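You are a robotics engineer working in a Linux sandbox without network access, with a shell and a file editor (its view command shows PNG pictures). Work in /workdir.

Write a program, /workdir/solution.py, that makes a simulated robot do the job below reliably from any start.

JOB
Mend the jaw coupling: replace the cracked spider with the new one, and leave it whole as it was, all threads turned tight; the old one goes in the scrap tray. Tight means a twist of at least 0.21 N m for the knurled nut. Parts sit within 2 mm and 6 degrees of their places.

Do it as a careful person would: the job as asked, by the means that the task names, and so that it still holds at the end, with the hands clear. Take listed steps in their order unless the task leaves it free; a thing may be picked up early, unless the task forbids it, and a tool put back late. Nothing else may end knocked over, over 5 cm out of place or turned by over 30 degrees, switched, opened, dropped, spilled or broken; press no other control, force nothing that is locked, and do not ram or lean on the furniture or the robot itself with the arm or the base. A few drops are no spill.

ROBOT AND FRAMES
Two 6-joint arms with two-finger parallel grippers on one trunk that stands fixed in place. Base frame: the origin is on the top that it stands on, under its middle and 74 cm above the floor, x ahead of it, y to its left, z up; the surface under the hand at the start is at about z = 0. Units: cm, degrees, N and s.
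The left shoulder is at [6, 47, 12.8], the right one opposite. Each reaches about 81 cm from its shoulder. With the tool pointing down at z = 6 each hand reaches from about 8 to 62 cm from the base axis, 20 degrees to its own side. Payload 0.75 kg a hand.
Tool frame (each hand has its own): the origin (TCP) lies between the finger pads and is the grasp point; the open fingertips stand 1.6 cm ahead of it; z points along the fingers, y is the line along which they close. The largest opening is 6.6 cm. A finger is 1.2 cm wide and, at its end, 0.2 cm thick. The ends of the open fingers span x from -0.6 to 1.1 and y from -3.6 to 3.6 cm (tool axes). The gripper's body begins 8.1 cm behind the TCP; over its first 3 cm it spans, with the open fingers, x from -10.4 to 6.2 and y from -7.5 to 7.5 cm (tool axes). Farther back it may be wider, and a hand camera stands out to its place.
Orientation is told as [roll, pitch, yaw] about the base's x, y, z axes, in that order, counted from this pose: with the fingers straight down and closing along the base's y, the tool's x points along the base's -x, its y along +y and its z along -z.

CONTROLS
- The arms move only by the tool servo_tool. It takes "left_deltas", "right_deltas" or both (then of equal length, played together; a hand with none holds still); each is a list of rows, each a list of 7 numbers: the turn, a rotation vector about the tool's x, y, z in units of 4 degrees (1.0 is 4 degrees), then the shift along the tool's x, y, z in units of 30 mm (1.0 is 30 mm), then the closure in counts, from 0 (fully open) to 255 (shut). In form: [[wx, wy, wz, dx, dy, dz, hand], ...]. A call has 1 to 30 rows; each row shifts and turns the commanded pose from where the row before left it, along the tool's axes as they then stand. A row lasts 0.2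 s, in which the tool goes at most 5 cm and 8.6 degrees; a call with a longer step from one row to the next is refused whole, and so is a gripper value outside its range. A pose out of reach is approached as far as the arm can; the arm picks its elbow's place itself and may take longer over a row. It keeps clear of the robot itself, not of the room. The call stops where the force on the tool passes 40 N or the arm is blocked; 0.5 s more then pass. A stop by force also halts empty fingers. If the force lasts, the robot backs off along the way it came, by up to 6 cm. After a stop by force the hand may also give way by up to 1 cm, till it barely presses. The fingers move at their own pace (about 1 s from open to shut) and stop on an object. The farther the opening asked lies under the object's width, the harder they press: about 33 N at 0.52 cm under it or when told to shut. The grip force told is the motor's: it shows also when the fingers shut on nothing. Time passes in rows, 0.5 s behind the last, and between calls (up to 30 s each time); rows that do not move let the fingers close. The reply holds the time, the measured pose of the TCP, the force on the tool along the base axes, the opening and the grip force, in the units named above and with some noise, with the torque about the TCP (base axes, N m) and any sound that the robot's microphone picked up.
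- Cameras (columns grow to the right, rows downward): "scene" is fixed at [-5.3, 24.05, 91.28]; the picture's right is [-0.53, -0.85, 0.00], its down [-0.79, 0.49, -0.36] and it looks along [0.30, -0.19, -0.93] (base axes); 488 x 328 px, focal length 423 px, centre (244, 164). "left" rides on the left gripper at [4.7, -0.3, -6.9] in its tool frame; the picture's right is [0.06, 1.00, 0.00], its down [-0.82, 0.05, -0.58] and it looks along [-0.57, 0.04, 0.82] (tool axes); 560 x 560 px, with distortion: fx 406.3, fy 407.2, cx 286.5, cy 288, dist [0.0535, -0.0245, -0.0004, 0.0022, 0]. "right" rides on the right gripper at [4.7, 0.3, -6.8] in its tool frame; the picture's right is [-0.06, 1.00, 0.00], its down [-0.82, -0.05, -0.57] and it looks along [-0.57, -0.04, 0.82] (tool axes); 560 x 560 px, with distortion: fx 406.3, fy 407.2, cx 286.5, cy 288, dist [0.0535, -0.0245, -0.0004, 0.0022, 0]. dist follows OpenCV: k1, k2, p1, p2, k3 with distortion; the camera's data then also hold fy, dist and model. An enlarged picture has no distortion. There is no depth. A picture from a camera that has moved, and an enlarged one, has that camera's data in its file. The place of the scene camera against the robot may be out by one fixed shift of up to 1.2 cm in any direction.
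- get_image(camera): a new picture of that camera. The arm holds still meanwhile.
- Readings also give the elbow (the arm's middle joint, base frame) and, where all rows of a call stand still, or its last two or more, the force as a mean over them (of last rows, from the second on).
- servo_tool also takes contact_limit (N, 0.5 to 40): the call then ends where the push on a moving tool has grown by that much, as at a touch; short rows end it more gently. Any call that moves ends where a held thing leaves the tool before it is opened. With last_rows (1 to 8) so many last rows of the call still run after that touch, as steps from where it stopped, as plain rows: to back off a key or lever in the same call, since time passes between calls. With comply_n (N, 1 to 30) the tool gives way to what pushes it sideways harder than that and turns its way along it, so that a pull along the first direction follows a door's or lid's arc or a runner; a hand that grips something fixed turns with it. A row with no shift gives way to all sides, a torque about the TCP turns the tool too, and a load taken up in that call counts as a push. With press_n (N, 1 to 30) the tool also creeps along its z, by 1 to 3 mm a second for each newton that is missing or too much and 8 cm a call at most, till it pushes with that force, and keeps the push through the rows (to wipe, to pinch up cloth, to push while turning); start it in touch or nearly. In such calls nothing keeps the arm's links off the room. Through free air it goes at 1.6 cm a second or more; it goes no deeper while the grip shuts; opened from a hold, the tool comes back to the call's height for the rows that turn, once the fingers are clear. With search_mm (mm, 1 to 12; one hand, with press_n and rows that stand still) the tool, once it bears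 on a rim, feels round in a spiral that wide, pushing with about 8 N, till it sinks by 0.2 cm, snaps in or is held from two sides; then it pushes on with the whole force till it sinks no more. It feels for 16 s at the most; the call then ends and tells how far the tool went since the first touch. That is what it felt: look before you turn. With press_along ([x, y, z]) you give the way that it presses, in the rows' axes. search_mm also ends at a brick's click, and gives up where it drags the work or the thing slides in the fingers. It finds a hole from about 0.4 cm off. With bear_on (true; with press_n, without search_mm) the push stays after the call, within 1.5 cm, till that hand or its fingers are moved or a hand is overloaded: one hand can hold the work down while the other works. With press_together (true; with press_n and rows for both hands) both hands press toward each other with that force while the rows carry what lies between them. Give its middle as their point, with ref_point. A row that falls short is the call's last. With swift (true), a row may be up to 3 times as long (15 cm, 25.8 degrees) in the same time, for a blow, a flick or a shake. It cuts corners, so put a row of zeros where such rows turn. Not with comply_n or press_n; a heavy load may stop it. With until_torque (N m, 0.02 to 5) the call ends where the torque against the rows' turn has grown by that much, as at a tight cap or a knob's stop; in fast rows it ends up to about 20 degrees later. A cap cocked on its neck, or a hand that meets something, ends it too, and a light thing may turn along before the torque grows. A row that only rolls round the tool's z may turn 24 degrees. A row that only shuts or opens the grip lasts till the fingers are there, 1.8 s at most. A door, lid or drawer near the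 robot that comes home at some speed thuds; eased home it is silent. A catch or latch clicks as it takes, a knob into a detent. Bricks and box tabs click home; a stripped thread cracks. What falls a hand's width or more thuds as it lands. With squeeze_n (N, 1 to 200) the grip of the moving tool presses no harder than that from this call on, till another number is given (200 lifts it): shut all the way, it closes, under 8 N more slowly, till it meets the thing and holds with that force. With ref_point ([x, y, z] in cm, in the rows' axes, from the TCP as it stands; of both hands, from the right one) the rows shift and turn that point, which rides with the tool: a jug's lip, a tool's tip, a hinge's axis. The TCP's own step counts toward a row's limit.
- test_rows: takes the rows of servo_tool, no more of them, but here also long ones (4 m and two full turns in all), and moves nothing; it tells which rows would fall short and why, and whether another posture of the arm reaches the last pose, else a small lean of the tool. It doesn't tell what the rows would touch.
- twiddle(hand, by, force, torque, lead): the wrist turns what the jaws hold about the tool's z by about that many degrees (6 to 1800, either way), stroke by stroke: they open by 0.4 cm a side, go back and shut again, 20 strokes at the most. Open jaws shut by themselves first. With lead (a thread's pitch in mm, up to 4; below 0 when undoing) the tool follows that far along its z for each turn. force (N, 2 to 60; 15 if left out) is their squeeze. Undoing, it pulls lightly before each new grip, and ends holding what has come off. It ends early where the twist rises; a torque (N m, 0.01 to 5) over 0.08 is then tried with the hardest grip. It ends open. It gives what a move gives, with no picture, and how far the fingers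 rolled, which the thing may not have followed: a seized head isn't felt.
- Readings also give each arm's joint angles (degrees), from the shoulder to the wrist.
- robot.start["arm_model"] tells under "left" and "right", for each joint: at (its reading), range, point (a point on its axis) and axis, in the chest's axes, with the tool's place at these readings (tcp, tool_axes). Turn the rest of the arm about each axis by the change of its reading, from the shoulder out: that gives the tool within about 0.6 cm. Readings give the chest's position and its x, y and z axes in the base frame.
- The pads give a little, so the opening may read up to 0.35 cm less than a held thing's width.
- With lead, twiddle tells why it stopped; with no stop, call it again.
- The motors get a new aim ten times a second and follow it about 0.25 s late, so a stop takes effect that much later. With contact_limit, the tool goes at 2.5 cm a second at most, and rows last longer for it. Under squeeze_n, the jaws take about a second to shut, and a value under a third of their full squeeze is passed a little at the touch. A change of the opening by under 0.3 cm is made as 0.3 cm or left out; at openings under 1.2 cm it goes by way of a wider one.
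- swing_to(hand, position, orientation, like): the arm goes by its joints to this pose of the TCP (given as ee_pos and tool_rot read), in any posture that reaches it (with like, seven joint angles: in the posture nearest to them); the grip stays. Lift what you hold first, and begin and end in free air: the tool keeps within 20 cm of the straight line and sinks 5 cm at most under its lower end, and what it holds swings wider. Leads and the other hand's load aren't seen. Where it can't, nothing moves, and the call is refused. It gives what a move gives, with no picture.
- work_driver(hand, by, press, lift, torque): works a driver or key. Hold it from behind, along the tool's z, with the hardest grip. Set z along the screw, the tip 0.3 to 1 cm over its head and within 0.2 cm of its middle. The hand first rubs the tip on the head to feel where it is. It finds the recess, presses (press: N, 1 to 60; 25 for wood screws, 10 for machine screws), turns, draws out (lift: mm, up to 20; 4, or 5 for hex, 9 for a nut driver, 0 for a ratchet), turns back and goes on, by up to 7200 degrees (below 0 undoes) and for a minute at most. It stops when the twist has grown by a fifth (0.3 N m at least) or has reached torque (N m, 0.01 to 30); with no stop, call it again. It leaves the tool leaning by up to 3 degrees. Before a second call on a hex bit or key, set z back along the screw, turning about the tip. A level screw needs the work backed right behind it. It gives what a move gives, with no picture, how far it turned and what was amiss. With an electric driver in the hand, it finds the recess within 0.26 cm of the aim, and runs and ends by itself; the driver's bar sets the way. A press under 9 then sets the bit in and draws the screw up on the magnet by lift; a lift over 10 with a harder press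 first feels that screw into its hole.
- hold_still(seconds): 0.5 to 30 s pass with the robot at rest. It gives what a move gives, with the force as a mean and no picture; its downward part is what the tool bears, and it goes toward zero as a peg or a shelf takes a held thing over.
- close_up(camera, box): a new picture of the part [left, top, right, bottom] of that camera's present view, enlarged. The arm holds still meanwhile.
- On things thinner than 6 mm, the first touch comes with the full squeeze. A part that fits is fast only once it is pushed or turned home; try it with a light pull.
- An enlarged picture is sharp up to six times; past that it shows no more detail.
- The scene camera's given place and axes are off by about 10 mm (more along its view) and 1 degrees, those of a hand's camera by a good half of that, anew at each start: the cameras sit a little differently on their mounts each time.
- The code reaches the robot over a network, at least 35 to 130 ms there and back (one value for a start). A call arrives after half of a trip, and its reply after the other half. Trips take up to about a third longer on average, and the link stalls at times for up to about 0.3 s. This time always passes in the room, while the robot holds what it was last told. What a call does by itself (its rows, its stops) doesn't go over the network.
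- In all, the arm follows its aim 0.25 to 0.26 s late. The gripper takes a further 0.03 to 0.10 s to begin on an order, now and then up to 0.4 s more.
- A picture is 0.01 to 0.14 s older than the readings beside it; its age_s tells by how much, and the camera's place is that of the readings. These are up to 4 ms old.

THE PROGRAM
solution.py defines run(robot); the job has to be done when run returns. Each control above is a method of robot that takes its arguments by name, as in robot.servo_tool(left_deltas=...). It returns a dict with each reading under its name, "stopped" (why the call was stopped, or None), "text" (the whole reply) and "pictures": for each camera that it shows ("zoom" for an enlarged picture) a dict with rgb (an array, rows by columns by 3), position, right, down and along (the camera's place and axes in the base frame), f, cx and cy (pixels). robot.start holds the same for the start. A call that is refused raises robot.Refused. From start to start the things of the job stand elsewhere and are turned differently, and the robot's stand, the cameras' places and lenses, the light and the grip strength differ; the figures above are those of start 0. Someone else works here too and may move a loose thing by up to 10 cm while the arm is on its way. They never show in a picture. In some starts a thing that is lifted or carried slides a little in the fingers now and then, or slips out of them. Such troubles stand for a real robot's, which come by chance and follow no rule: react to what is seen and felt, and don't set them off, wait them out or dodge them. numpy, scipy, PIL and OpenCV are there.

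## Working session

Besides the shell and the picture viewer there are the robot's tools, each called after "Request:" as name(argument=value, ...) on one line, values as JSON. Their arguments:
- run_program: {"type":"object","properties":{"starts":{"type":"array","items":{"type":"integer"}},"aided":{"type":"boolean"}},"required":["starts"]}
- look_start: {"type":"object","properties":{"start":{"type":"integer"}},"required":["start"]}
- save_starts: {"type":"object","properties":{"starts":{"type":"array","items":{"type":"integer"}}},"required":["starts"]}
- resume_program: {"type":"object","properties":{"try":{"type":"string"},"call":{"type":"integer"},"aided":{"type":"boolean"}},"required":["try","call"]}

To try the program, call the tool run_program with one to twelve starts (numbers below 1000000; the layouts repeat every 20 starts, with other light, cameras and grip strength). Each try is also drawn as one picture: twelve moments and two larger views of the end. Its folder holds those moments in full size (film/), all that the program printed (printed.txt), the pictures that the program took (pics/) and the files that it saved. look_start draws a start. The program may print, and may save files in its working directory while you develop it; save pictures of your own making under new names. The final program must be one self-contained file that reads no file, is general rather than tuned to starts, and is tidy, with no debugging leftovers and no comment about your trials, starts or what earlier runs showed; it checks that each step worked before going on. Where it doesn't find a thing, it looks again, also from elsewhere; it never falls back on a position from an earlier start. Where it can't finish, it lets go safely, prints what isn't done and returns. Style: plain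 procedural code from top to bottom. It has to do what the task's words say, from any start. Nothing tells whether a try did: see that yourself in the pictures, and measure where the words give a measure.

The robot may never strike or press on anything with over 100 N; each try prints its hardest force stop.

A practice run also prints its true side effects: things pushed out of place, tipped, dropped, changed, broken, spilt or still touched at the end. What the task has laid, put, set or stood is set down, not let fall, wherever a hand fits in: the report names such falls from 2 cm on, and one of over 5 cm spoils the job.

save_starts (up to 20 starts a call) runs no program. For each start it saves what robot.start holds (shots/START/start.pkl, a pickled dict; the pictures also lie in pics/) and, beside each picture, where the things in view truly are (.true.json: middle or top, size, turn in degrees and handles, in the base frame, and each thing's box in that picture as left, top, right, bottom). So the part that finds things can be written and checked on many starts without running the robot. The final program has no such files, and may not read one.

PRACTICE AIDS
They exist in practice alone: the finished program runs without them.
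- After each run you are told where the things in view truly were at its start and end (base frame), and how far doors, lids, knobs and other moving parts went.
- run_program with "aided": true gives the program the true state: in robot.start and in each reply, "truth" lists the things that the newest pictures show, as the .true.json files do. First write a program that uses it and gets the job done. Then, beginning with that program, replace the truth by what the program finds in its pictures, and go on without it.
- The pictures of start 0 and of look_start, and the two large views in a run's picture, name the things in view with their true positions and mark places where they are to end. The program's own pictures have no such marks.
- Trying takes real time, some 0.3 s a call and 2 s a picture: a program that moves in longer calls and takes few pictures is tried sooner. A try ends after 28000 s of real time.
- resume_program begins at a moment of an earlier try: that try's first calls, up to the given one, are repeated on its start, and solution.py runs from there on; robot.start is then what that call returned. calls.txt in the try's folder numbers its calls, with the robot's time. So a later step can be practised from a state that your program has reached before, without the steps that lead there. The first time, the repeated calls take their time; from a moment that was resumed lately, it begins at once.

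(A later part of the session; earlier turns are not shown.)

```bash
cd /workdir && cat src/c_pics.py src/d_motion.py
```

```text
# ---------------------------------------------------------------- pictures

def camera_pose(picture):
    u, _, vt = np.linalg.svd(np.column_stack([picture["right"], picture["down"], picture["along"]]))
    return frame(u @ vt, picture["position"])


def colour_balance(picture):
    """Gains that give the table top its usual colour."""
    rgb = cv2.GaussianBlur(picture["rgb"].astype(np.float32) / 255, (0, 0), 2)
    hue, sat, val = cv2.split(cv2.cvtColor(rgb, cv2.COLOR_RGB2HSV))
    table = (hue > 170) & (hue < 230) & (sat > 0.06) & (sat < 0.5) & (val > 0.2)
    if table.mean() < 0.03:
        return np.ones(3, np.float32)
    return np.float32([0.39, 0.455, 0.5]) / np.median(rgb[table], axis=0)


def make_view(picture, camera, balance):
    rgb = cv2.GaussianBlur(picture["rgb"].astype(np.float32) / 255, (0, 0), 0.7) * balance
    lens = np.array([[picture["f"], 0, picture["cx"] - 0.5],
                     [0, picture.get("fy", picture["f"]), picture["cy"] - 0.5], [0, 0, 1]])
    return dict(rgb=rgb, hsv=cv2.cvtColor(rgb, cv2.COLOR_RGB2HSV), camera=camera, lens=lens,
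                dist=np.array(picture.get("dist", np.zeros(5)), float),
                blind=np.zeros(rgb.shape[:2], np.uint8))


def project(view, points):
    P = apply(inverse(view["camera"]), np.atleast_2d(points))
    x, y = np.clip(P[:, :2] / np.maximum(P[:, 2:], 0.1), -5, 5).T
    k1, k2, p1, p2, k3 = view["dist"]
    r2 = np.minimum(x * x + y * y, 1.2)
    scale = 1 + r2 * (k1 + r2 * (k2 + r2 * k3))
    bent = np.column_stack([x * scale + 2 * p1 * x * y + p2 * (r2 + 2 * x * x),
                            y * scale + p1 * (r2 + 2 * y * y) + 2 * p2 * x * y])
    return bent * np.diag(view["lens"])[:2] + view["lens"][:2, 2]


def on_level(view, pixel, z):
    """Where the line of sight through a pixel meets the level z."""
    xy = cv2.undistortPoints(np.array([[pixel]], float), view["lens"], view["dist"])[0, 0]
    ray, eye = view["camera"][:3, :3] @ np.r_[xy, 1], view["camera"][:3, 3]
    return eye + ray * (z - eye[2]) / min(ray[2], -0.05)


def sample(image, pixels, outside=0):
    return map_coordinates(image, [pixels[..., 1], pixels[..., 0]], order=0, cval=outside)


def coloured(view, colour):
    """The pixels of that colour, leaving out those that the hand hides."""
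    hue_range, sat_range, val_range = COLOURS[colour]
    hue, sat, val = cv2.split(view["hsv"])
    return ((((hue - hue_range[0]) % 360 <= hue_range[1] - hue_range[0]) & (view["blind"] == 0)
             & (sat >= sat_range[0]) & (sat <= sat_range[1])
             & (val >= val_range[0]) & (val <= val_range[1]))).astype(np.uint8)


def share(view, colour, points):
    """What share of those points that are in sight has that colour."""
    pixels = project(view, points)
    in_sight = sample(view["blind"], pixels, outside=1) == 0
    return sample(coloured(view, colour), pixels)[in_sight].sum() / max(in_sight.sum(), 0.2 * len(pixels))


def ring(radius, z=0.0, count=48):
    angle = np.linspace(0, 2 * np.pi, count, endpoint=False)
    return np.column_stack([radius * np.cos(angle), radius * np.sin(angle), np.full(count, z)])


def silhouette(view, M, radius, height):
    points = apply(M, np.vstack([ring(radius), ring(radius, -height)]))
    return cv2.convexHull(project(view, points).round().astype(np.int32))


def without(view, outlines):
    """The same view, blind inside those outlines."""
    blind = np.zeros_like(view["blind"])
    for outline in outlines:
        cv2.fillPoly(blind, [outline], 1)
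    return dict(view, blind=view["blind"] | cv2.dilate(blind, np.ones((9, 9), np.uint8)))


def finger_covers(view, tool, opening):
    """The polygons that the two fingers take up in their own camera's picture."""
    covers = []
    for side in (1, -1):
        tip, inner, outer = [project(view, apply(tool, (np.array(edge) + [0, opening / 2, 0]) * [1, side, 1]))
                             for edge in FINGER_EDGES]
        corners = [tip[0] + 0.25 * (tip[0] - tip[1]), tip[1] + 0.2 * (tip[1] - tip[0]),
                   inner[0] + 3 * (inner[1] - inner[0]), [280 + side * 900, 1000],
                   outer[0] + 5 * (outer[1] - outer[0]), outer[0]]
        covers.append(np.round(corners).astype(np.int32))
    return covers


# ---------------------------------------------------------------- outlines
# An outline is an array with one row for each point: the point, its tangent, its outward
# normal, and the mix of red, green and blue that is higher inside than outside.

def arc(radius, z, mix, count=60, centre=(0, 0)):
    out = ring(1, 0, count)
    return np.hstack([out * radius + [centre[0], centre[1], z], np.cross([0, 0, 1], out), out,
                      np.tile(mix, (count, 1))])


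def line(a, b, out, mix, count):
    a, b = np.array(a, float), np.array(b, float)
    along = np.linspace(0, 1, 2 * count + 1)[1::2, None]
    return np.hstack([a + along * (b - a), np.tile(np.r_[(b - a) / np.linalg.norm(b - a), out, mix], (count, 1))])


def facing(outline, eye):
    return ((eye - outline[:, :3]) * outline[:, 6:9]).sum(1) > 0


def behind(outline, eye, radius, low, high, norm=2):
    """The points that an upright cylinder (or, by the maximum norm, a block) hides from the eye."""
    part = (np.linspace(low, high, 10)[:, None] - eye[2]) / (outline[:, 2] - eye[2])
    passing = eye[:2] + part[..., None] * (outline[:, :2] - eye[:2])
    return ((part < 0.99) & (np.linalg.norm(passing, norm, axis=2) < radius)).any(0)


def finger_outline(opening):
    pieces = []
    for side in (1, -1):
        for (a, b), out, count in zip(FINGER_EDGES, ([0, -side, 0], [0, -side, 0], [1, 0, 0]), (6, 30, 20)):
            ends = (np.array([a, b]) + [0, opening / 2, 0]) * [1, side, 1]
            pieces.append(line(*ends, out, -BRIGHT, count))
    return np.vstack(pieces)


def fixture_outline(eye, face):
    """Plate, bolts and motor block, and the rim of the hub face that lies open at that height."""
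    plate, block = [], []
    for out in ring(1, 0, 4):
        along = np.cross([0, 0, 1], out)
        plate.append(arc(0.59, 1.06, BRIGHT, 16, 5.63 * (out + along)))
        if eye @ out < PLATE_HALF:
            middle = PLATE_HALF * out + [0, 0, PLATE_TOP]
            plate.append(line(middle - 6 * along, middle + 6 * along, out, -BRIGHT, 24))
        if eye @ out < BLOCK_HALF:
            middle = BLOCK_HALF * out + [0, 0, BLOCK_TOP]
            block.append(line(middle - 3 * along, middle + 3 * along, out, GREENISH, 20))
    plate = np.vstack(plate)
    outline = np.vstack([plate[~behind(plate, eye, BLOCK_HALF + 0.15, 1.2, BLOCK_TOP, np.inf)]] + block)
    outline = outline[~behind(outline, eye, 2.95, BLOCK_TOP, face + 1.5)]
    if face in (LOWER_FACE, HUB_SEAT):
        outline = np.vstack([outline, arc(HUB["radius"], face, BRIGHT)])
    return outline[~behind(outline, eye, 1.5 if face == HUB_SEAT else 0.7, face + 0.1, 13.0)]


def part_outline(eye, part):
    """The top face's rim where it stands out, and the hole."""
    hole = arc(part["hole"], 0, -part["mix"], 20)
    if part["legs"] == 0:
        return np.vstack([arc(part["radius"], 0, part["mix"], 90), hole])
    corners = np.vstack([apply(turn("z", 60 * leg), SPIDER_LEG) for leg in range(6)])
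    pieces = []
    for a, b in zip(corners, np.roll(corners, -1, axis=0)):
        length = np.linalg.norm(b - a)
        if length > 0.4:
            pieces.append(line(a, b, np.cross(b - a, [0, 0, 1]) / length, part["mix"], int(5 * length)))
    rim = np.vstack(pieces)
    near = facing(rim, eye)
    foot = rim[near & (np.hypot(rim[:, 0], rim[:, 1]) > 2.3)]
    foot[:, 2] = -part["height"]
    return np.vstack([rim[~near], foot])


# ---------------------------------------------------------------- fitting outlines to pictures

def find_edges(view, points, reach):
    """For outline points in the base frame: the edge pixel near each, the direction across it,
    whether it is in sight and whether an edge was found."""
    pixels = project(view, points[:, :3])
    along = project(view, points[:, :3] + 0.01 * points[:, 3:6]) - pixels
    out = project(view, points[:, :3] + 0.01 * points[:, 6:9]) - pixels
    across = along[:, ::-1] * [1, -1] / (np.linalg.norm(along, axis=1)[:, None] + 1e-9)
    across *= np.where((across * out).sum(1) < 0, -1, 1)[:, None]
    steps = np.arange(-reach - 1.5, reach + 1.6, 0.5)
    scan = (pixels[:, None] + steps[:, None] * across[:, None]).astype(np.float32)
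    profile = cv2.remap(view["rgb"], scan, None, cv2.INTER_LINEAR, borderMode=cv2.BORDER_REPLICATE)
    profile = (profile * points[:, None, 9:]).sum(2)
    fall = (profile[:, :-4] - profile[:, 4:]) * (sample(view["blind"], scan[:, 2:-2], outside=1) == 0)
    row, best = np.arange(len(points)), fall[:, 1:-1].argmax(1) + 1
    before, peak, after = fall[row, best - 1], fall[row, best], fall[row, best + 1]
    offset = steps[2 + best] + np.clip(0.25 * (before - after) / np.minimum(before - 2 * peak + after, -1e-9), -0.5, 0.5)
    in_sight = sample(view["blind"], pixels, outside=1) == 0
    found = in_sight & (peak > 0.016) & (peak >= before) & (peak >= after)
    return pixels + offset[:, None] * across, across, in_sight, found


def fit(sightings, start, doubt, reaches, pivot=(0, 0, 0)):
    """Refine a pose so that outlines lie on the edges of their pictures.

    sightings: pairs of a view and a function that gives the outline as seen from an eye.
    doubt: how far the start may be off in tilt, turn and place. Gives the pose and the share of
    the outline that lies on edges."""
    M = start @ shift(*pivot)
    prior, spread = M, np.r_[np.radians([doubt[0], doubt[0], doubt[1]]), [doubt[2]] * 3]
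    for reach in reaches:
        matches, in_sight = [], 0
        for view, outline_from in sightings:
            outline = outline_from(apply(inverse(M), view["camera"][:3, 3]) + pivot)
            local = outline[:, :3] - pivot
            placed = np.hstack([apply(M, local), outline[:, 3:6] @ M[:3, :3].T,
                                outline[:, 6:9] @ M[:3, :3].T, outline[:, 9:]])
            edges, across, seen, found = find_edges(view, placed, reach)
            matches.append((view, local[found], edges[found], across[found]))
            in_sight += seen.sum()

        def misses(pose):
            return np.concatenate([((project(view, apply(pose, local)) - edges) * across).sum(1)
                                   for view, local, edges, across in matches])

        miss = misses(M)
        if len(miss) < 20:
            return start, 0.0
        slope = np.column_stack([(misses(displaced(M, 1e-4 * e)) - miss) / 1e-4 for e in np.eye(6)])
        change, drift, noise = np.zeros(6), difference(prior, M), 0.5 + 0.35 * reach
        for width in (1.5, 0.8, 0.5, 0.35, 0.35):
            weight = 1 / (1 + ((miss + slope @ change) / (width * reach)) ** 2) ** 2 / noise ** 2
            change = -np.linalg.solve(slope.T * weight @ slope + np.diag(spread ** -2.0),
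                                      slope.T * weight @ miss + drift / spread ** 2)
        M = displaced(M, change)
    return M @ shift(*-np.array(pivot, float)), (np.abs(misses(M)) < 1.2).sum() / max(in_sight, 40)


# ---------------------------------------------------------------- moving an arm

def make_arm(side):
    start = world["robot"].start
    model = start["arm_model"][side]
    arm = dict(side=side, sign=1 if side == "left" else -1, model=model, closure=0, holds=None,
               shoulder=np.add(start["chest position"], model["point"][1]),
               skew=np.eye(4), offset=np.zeros(3), band=JOINT_FRICTION.copy(), play=np.zeros(6))
    take_readings(arm, start)
    arm["aim"] = arm["read"]
    arm["given_mount"] = inverse(arm["read"]) @ camera_pose(start["pictures"][side])
    return arm


def take_readings(arm, reply):
    side = arm["side"]
    turned = Rotation.from_euler("xyz", reply[side + "_tool_rot"], degrees=True).as_matrix()
    arm["read"] = frame(turned, reply[side + "_ee_pos"]) @ DOWN
    arm["joints"], arm["opening"] = reply[side + "_joint angles"], reply[side + "_opening"]


def bearing(arm, point):
    return heading(np.asarray(point)[:2] - arm["shoulder"][:2])


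def hand_pose(point, yaw, lean=0.0):
    """The hand pointing down, its fingers leaning away from its camera by that much."""
    return shift(*point) @ turn("z", yaw) @ turn("y", -lean) @ DOWN


def yaw_of(hand):
    return heading(hand[:3, 1]) - 90


def true_pose(arm, read=None):
    """Where the hand truly is: its reading, put right by what its camera has seen."""
    read = arm["read"] if read is None else read
    waist = turn("z", bearing(arm, read[:3, 3]))
    return frame((waist @ arm["skew"] @ waist.T @ read)[:3, :3], read[:3, 3] + arm["offset"])


def as_read(arm, pose):
    place = pose[:3, 3] - arm["offset"]
    waist = turn("z", bearing(arm, place))
    return frame((waist @ arm["skew"].T @ waist.T @ pose)[:3, :3], place)


def jacobian(arm):
    """The turn and shift of the tool for one radian of each joint."""
    model, M, columns = arm["model"], shift(*world["robot"].start["chest position"]), []
    for axis, point, at, angle in zip(model["axis"], model["point"], model["at"], arm["joints"]):
        if np.any(axis):
            direction = M[:3, :3] @ axis
            columns.append(np.r_[direction, np.cross(direction, arm["read"][:3, 3] - apply(M, point))])
            R = Rotation.from_rotvec(np.radians(angle - at) * np.array(axis)).as_matrix()
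            M = M @ frame(R, point - R @ point)
    return np.column_stack(columns)


def in_joints(arm, change):
    J = jacobian(arm)
    return np.linalg.solve(J.T @ J + 1e-4 * np.eye(6), J.T @ change)


def send(arm, rows, **options):
    """Play rows, follow the commanded pose and notice a part that leaves the fingers."""
    aim, read = arm["aim"], arm["read"]
    for first in range(0, len(rows), 30):
        batch = [[float(value) for value in row] + [arm["closure"]] for row in rows[first:first + 30]]
        reply = world["robot"].servo_tool(**{arm["side"] + "_deltas": batch}, **options)
        take_readings(arm, reply)
        for row in batch:
            arm["aim"] = arm["aim"] @ frame(Rotation.from_rotvec(np.radians(4) * np.array(row[:3])).as_matrix(),
                                            3 * np.array(row[3:6]))
        if reply["stopped"] or "out of reach" in reply["text"]:
            arm["aim"] = arm["read"]
            break
    left_behind = in_joints(arm, difference(arm["read"], arm["aim"]) - difference(read, aim))
    arm["strain"] = arm["play"] + left_behind
    arm["play"] = np.clip(arm["strain"], -arm["band"], arm["band"])
    if arm["holds"] and arm["opening"] < 2 * arm["holds"]["radius"] - 1.0:
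        part, arm["holds"] = arm["holds"], None
        world["poses"][part["name"]] = upright(true_pose(arm, read) @ arm["in_hand"])
        raise Mishap(f"the {part['name']} slipped out of the fingers")
    return reply


def rows_for(arm, change, spin=0.0, pace=2.5):
    """Rows that turn and shift the commanded pose, and besides spin it about the vertical."""
    count = int(np.ceil(max(np.linalg.norm(change[3:]) / pace,
                            (np.degrees(np.linalg.norm(change[:3])) + abs(spin)) / 8, 1)))
    rows, last = [], arm["aim"]
    for part in np.arange(1, count + 1) / count:
        pose = displaced(arm["aim"], part * change)
        pose[:3, :3] = turn("z", part * spin)[:3, :3] @ pose[:3, :3]
        step = difference(np.eye(4), inverse(last) @ pose)
        rows.append(np.r_[np.degrees(step[:3]) / 4, step[3:] / 3])
        last = pose
    return rows


def within_reach(arm, pose):
    """The pose, drawn toward the shoulder as far as it is out of reach."""
    wrist = apply(as_read(arm, pose), [0, 0, -WRIST_TO_TOOL]) - arm["shoulder"]
    out = np.hypot(wrist[0], wrist[1])
    excess = max(out - np.sqrt(max(WRIST_REACH ** 2 - wrist[2] ** 2, 1)), 0)
    return shift(*(-excess / out * wrist[:2])) @ pose


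def move(arm, goal, pace=2.5):
    """Go straight to a pose, turning the way round that the wrist allows."""
    goal, now = as_read(arm, within_reach(arm, goal)), arm["read"]
    waists = [bearing(arm, pose[:3, 3]) for pose in (now, goal)]
    spin = waists[1] + wrap(yaw_of(goal) - waists[1]) - waists[0] - wrap(yaw_of(now) - waists[0])
    unspun = frame((turn("z", -spin) @ goal)[:3, :3], goal[:3, 3])
    if send(arm, rows_for(arm, difference(now, unspun), spin, pace))["stopped"]:
        raise Mishap(f"the {arm['side']} arm was stopped on its way")


def nudge(arm, change, learn=False):
    """Make a small move. Each joint that has to reverse is also told the way it loses to friction."""
    wanted = in_joints(arm, change)
    way = np.sign(wanted) * (np.abs(wanted) > np.radians(0.03))
    extra = np.abs(way) * (way * arm["band"] - arm["play"])
    send(arm, rows_for(arm, change + jacobian(arm) @ extra, pace=0.8))
    if learn:
        surplus = (way * arm["strain"] - arm["band"]) * (np.abs(extra) > arm["band"])
        arm["band"] = np.clip(arm["band"] + 0.35 * surplus, 0.3 * JOINT_FRICTION, 2.5 * JOINT_FRICTION)
        arm["play"] = np.where(way != 0, way * arm["band"], np.clip(arm["play"], -arm["band"], arm["band"]))


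def settle(arm, goal, tolerance=0.05, tries=6):
    """Close in on a pose near by, through free air."""
    goal = as_read(arm, goal)
    for _ in range(tries):
        error = difference(arm["read"], goal)
        askew = np.degrees(np.linalg.norm(error[:3])) > 8 * tolerance
        if np.hypot(error[3], error[4]) < tolerance and abs(error[5]) < 2 * tolerance and not askew:
            return
        nudge(arm, error * np.repeat([askew, 1], 3), learn=True)


def climb(arm, height, give=0.5, step=0.5):
    """Go straight up or down to a height, or till the hand stays behind by `give` because it
    bears on something. Tells whether it got there."""
    way, behind_by = np.sign(height - true_pose(arm)[2, 3]), 0.0
    while behind_by < give:
        before = true_pose(arm)[2, 3]
        stride = min(step, way * (height - before))
        if stride < 0.08:
            return True
        stride = max(stride, 0.15)
        nudge(arm, np.array([0, 0, 0, 0, 0, way * stride]))
        gained = way * (true_pose(arm)[2, 3] - before)
        behind_by = 0.0 if gained > 0.7 * stride else behind_by + stride - gained
    send(arm, rows_for(arm, np.array([0, 0, 0, 0, 0, -way * behind_by])))
    return False


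def set_opening(arm, opening, **options):
    arm["closure"] = int(round(255 * (1 - min(opening, WIDE_OPEN) / WIDE_OPEN)))
    send(arm, [np.zeros(6)] * 2, **options)


def travel(arm, goal):
    """Up, across and down; over the coupling where the way leads past it."""
    now = true_pose(arm)
    hanging = arm["holds"]["height"] + 0.7 if arm["holds"] else 1.8
    way = np.linspace(now[:3, 3], goal[:3, 3], 40)
    floor = TRAY_RIM + 2.0
    if "fixture" not in world or apart(way, world["fixture"][:3, 3]).min() < 11:
        floor = STUD_TOP + 1.0
    level = max(floor + hanging, min(now[2, 3], goal[2, 3]))
    if apart(now[:3, 3], goal[:3, 3]) > 2.5 or abs(wrap(yaw_of(goal) - yaw_of(now))) > 20:
        if now[2, 3] < max(level, goal[2, 3]) - 0.7:
            move(arm, shift(z=max(level, goal[2, 3]) + 0.5 - now[2, 3]) @ now)
        if goal[2, 3] < max(level, now[2, 3]) - 0.7:
            move(arm, shift(z=max(level, min(now[2, 3], 20)) - goal[2, 3]) @ goal)
    move(arm, goal)


def go_home(arm):
    home = hand_pose((24, 43 * arm["sign"], 24), 0)
    if apart(true_pose(arm)[:3, 3], home[:3, 3]) > 3:
        travel(arm, home)


def use(arm):
    """Put the other arm out of the way."""
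    for other in world["arms"]:
        if other is not arm:
            go_home(other)
    return arm
```

```bash
cd /workdir && cat src/e_look.py
```

```text
# ---------------------------------------------------------------- looking

def hand_picture(arm):
    return world["robot"].get_image(camera=arm["side"])["pictures"][arm["side"]]


def calibrate_camera(arm):
    """Find where the camera sits on its hand from how it sees the fingers against the bare table."""
    for x, lean in ((25, -25), (21, -35), (29, -30)):
        travel(arm, hand_pose((x, 44 * arm["sign"], 18), 0, lean))
        sightings = []
        for opening in (3.0, WIDE_OPEN):
            set_opening(arm, opening)
            picture = hand_picture(arm)
            arm["balance"] = colour_balance(picture)
            outline = finger_outline(arm["opening"])
            sightings.append((make_view(picture, np.eye(4), arm["balance"]), lambda eye, outline=outline: outline))
        tool, quality = fit(sightings, inverse(arm["given_mount"]), (1, 1, 0.8), (70, 40, 15, 6, 3, 2),
                            pivot=arm["given_mount"][:3, 3])
        if quality > 0.8:
            arm["mount"] = inverse(tool)
            return
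    raise Unfinished(f"the {arm['side']} camera does not show its fingers clearly")


def look(arm):
    picture = hand_picture(arm)
    arm["read"] = camera_pose(picture) @ inverse(arm["given_mount"])
    tool = true_pose(arm)
    view = make_view(picture, tool @ arm["mount"], arm["balance"])
    return without(view, finger_covers(view, tool, arm["opening"]))


def look_at_scene():
    picture = world["robot"].get_image(camera="scene")["pictures"]["scene"]
    return make_view(picture, camera_pose(picture), colour_balance(picture))


def lookouts():
    """Views of the whole work place, one after the other: the scene camera, then the hands'."""
    use(None)
    yield look_at_scene()
    for stations in (((12, 20), (28, 20)), ((20, 7), (38, 24), (14, 33))):
        for arm in world["arms"]:
            for x, y in stations:
                travel(use(arm), hand_pose((x, y * arm["sign"], 28), 0))
                yield look(arm)


def blobs(view, colour, radius, top, height):
    """Places on the table where a patch of that colour has about that size, the likeliest first."""
    mask = cv2.morphologyEx(coloured(view, colour), cv2.MORPH_CLOSE, np.ones((3, 3), np.uint8))
    _, _, stats, middles = cv2.connectedComponentsWithStats(mask)
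    found = []
    for (_, _, width, length, area), middle in zip(stats[1:], middles[1:]):
        if area < 15:
            continue
        place = on_level(view, middle, top - height / 2)
        if not (2 < place[0] < 62 and abs(place[1]) < 48):
            continue
        M = shift(place[0], place[1], top)
        expected = silhouette(view, M, radius, height)
        size = area / max(cv2.contourArea(expected), 1)
        if 0.12 < size < 1.8 and max(width, length) < 1.6 * max(cv2.boundingRect(expected)[2:]):
            around = apply(shift(place[0], place[1]), np.vstack([ring(radius + 1.5), ring(2 * radius + 3)]))
            score = min(size, 0.6) + share(view, "table", around) - 2 * share(view, "white", around)
            if score > 0.3:
                found.append((score, M))
    return [M for _, M in sorted(found, key=lambda entry: -entry[0])]


def best_fit(view, outline_from, starts, doubt, accept, pivot=(0, 0, 0)):
    """The best acceptable fit from any of the starts, or None."""
    best, best_quality = None, 0.0
    for start in starts:
        distance = np.linalg.norm(start[:3, 3] + pivot - view["camera"][:3, 3])
        reach = float(np.clip(view["lens"][0, 0] * 0.5 / distance, 6, 24))
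        M, quality = fit([(view, outline_from)], start, doubt, (reach, reach / 2, max(reach / 4, 3), 2.5, 2), pivot)
        if quality > best_quality and accept(M, quality):
            best, best_quality = M, quality
        if best_quality > 0.72:
            break
    return best


def scattered(M, spacing, heights=(0,)):
    for z in heights:
        yield shift(z=z) @ M
        for point in ring(spacing, z, 6):
            yield shift(*point) @ M


def fit_fixture(view, starts, face, doubt):
    def accept(M, quality):
        top = apply(M, ring(3.3, BLOCK_TOP))
        return quality > 0.5 and share(view, "green", top) > 0.15 and tilt_of(M) < 12

    return best_fit(view, lambda eye: fixture_outline(eye, face), starts, doubt, accept, (0, 0, HUB_SEAT))


def anchor(arm, view, face, seen=None):
    """Put the arm's readings right by the fixture, which never moves. Gives the view, put right too."""
    if seen is None:
        seen = fit_fixture(view, scattered(world["fixture"], 0.5), face, (0.5, 0.5, 0.4))
    if seen is None:
        return view
    tool = world["fixture"] @ inverse(seen) @ true_pose(arm)
    waist = turn("z", bearing(arm, arm["read"][:3, 3]))
    arm["skew"] = waist.T @ frame(tool[:3, :3] @ arm["read"][:3, :3].T) @ waist
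    arm["offset"] = tool[:3, 3] - arm["read"][:3, 3]
    return dict(view, camera=tool @ arm["mount"])


def meet_fixture(arm, guess):
    """Look at the supposed fixture from near by and, if it is there, anchor the arm to it."""
    for _ in range(2):
        yaw = bearing(arm, guess[:3, 3])
        travel(use(arm), hand_pose(apply(shift(*guess[:2, 3]) @ turn("z", yaw), [-5, 0, 20]), yaw))
        view = look(arm)
        near = [M for M in blobs(view, "green", BLOCK_HALF * 1.2, BLOCK_TOP, 2.0) if apart(M[:3, 3], guess[:3, 3]) < 12]
        starts = [start @ turn("z", angle) for angle in (0, 15, -15, 30, -30, 45) for M in near[:1]
                  for spacing in (0.9, 1.8)
                  for start in scattered(shift(*M[:2, 3]) @ frame(guess[:3, :3]), spacing)]
        seen = fit_fixture(view, starts, HUB_SEAT, (4, 6, 1.5))
        if seen is not None:
            if "fixture" not in world:
                place = apply(seen, [0, 0, HUB_SEAT])
                world["fixture"] = shift(place[0], place[1]) @ frame(upright(seen)[:3, :3])
            anchor(arm, view, HUB_SEAT, seen)
            return True
        if not near:
            break
        guess = near[0]
    return False


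def find_fixture():
    for view in lookouts():
        for guess in blobs(view, "green", BLOCK_HALF * 1.2, BLOCK_TOP, 3.0)[:2]:
            first, second = by_nearness(guess[:3, 3])
            if meet_fixture(first, guess):
                if not meet_fixture(second, world["fixture"]):
                    print(f"The {second['side']} camera did not make out the coupling at first sight.")
                return
    raise Unfinished("the coupling is nowhere to be seen")


def fit_part(view, part, starts, tilt_doubt=3.0):
    def accept(M, quality):
        face = apply(M, np.vstack([ring(0.5 * part["radius"] if part["radius"] < 2 else 0.95), ring(0.7 * part["radius"])]))
        return quality > 0.5 and share(view, part["colour"], face) > 0.4

    turns = (0, 20, 40) if part["legs"] else (0,)
    starts = (start @ turn("z", angle) for start in starts for angle in turns)
    return best_fit(view, lambda eye: part_outline(eye, part), starts,
                    (tilt_doubt, 10 if part["legs"] else 0.01, 1.0), accept)


def on_shaft(M):
    return apart(M[:3, 3], world["fixture"][:3, 3]) < 1.5 and M[2, 3] > LOWER_FACE


def see_part(arm, part, guess):
    """One look at a part that is expected at a pose. Gives its pose, or None."""
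    view = look(arm)
    if on_shaft(guess):
        view = anchor(arm, view, world["open_face"])
        heights = np.arange(part["seat"], STUD_TOP + part["bore"] + 0.5, 0.7) - guess[2, 3]
        starts = [guess] + [shift(z=z) @ guess for z in heights] + list(scattered(guess, 0.5))
    else:
        starts = [guess]
    for top in (part["height"], part["height"] + PLATE_TOP):
        for place in blobs(view, part["colour"], part["radius"], top, 0.0 if part is HUB else 0.7)[:2]:
            starts += scattered(place @ frame(guess[:3, :3]), 0.5)
    M = fit_part(view, part, starts)
    if M is None or (part is HUB and on_shaft(M)) and M[2, 3] < SPIDER_SEAT:
        return None
    world["poses"][part["name"]] = M
    return M


def see_in_hand(arm):
    """Measure how the held part sits in the fingers. Gives the view, blind where that part is."""
    part, view, tool = arm["holds"], look(arm), true_pose(arm)
    expected = tool @ arm["in_hand"]
    starts = [displaced(expected, np.r_[np.radians(tip) * tool[:3, 1], x * tool[:3, 0] + z * tool[:3, 2]])
              for tip in (0, -15, 15) for z in (0, 0.5, -0.5, 1.0) for x in (0, -0.5, 0.5)]
    M = fit_part(view, part, starts)
    if M is not None and abs(apply(inverse(tool), M[:3, 3])[1]) < 0.6:
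        arm["in_hand"] = inverse(tool) @ M
    return without(view, [silhouette(view, tool @ arm["in_hand"], part["radius"] + 0.1, part["height"])])


def see_tray(view, guess):
    """The pose of the tray near a guess: the rectangle that best covers the yellow that is in sight."""
    steps = np.arange(-60, 61) * 0.4
    points = np.stack(np.meshgrid(steps + guess[0, 3], steps + guess[1, 3], [TRAY_RIM / 2], indexing="ij"), -1)[:, :, 0]
    pixels = project(view, points.reshape(-1, 3)).reshape(len(steps), len(steps), 2)
    in_sight = sample(view["blind"], pixels, outside=1) == 0
    evidence = np.float32(in_sight * np.where(sample(coloured(view, "yellow"), pixels) > 0, 1, -0.7))
    best, best_score = None, 100.0
    for yaw in heading(guess[:3, 0]) + np.arange(0, 180, 7.5):
        local = apply(inverse(shift(*guess[:2, 3]) @ turn("z", yaw)), points[35:-35, 35:-35])
        inside = np.float32((np.abs(local[..., :2]) < TRAY_HALF).all(-1))
        score = cv2.filter2D(evidence, -1, inside, borderType=cv2.BORDER_CONSTANT) - 0.5 * apart(points, guess[:3, 3])
        if score.max() > best_score:
            best_score = score.max() + 2
            best = shift(*points.reshape(-1, 3)[score.argmax(), :2]) @ turn("z", yaw)
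    return best


def survey():
    """Map the bare table and what stands on it, and find the tray and the new spider."""
    free, pale = np.zeros((2,) + CELLS.shape[:2], bool)
    for number, view in enumerate(lookouts()):
        if number > 0:
            pixels = project(view, CELLS.reshape(-1, 3)).reshape(CELLS.shape[:2] + (2,))
            free |= sample(coloured(view, "table"), pixels) > 0
            pale |= sample(coloured(view, "white"), pixels) > 0
        if "tray" not in world["poses"]:
            note_tray(view)
        if NEW["name"] not in world["poses"]:
            for M in blobs(view, NEW["colour"], NEW["radius"], NEW["height"], NEW["height"])[:1]:
                world["poses"][NEW["name"]] = M
        if number >= 4 and "tray" in world["poses"] and NEW["name"] in world["poses"]:
            break
    tall = pale & ~free & (apart(CELLS, world["fixture"][:3, 3]) > 10)
    world["tall"] = CELLS[cv2.morphologyEx(np.uint8(tall), cv2.MORPH_OPEN, np.ones((2, 2), np.uint8)) > 0]
    world["free"] = free
    if "tray" not in world["poses"]:
        raise Unfinished("the scrap tray is nowhere to be seen")


def note_tray(view):
    for guess in blobs(view, "yellow", TRAY_HALF[0], TRAY_RIM, TRAY_RIM)[:1]:
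        tray = see_tray(view, guess)
        if tray is not None:
            world["poses"]["tray"] = tray
            return True
    return False
```

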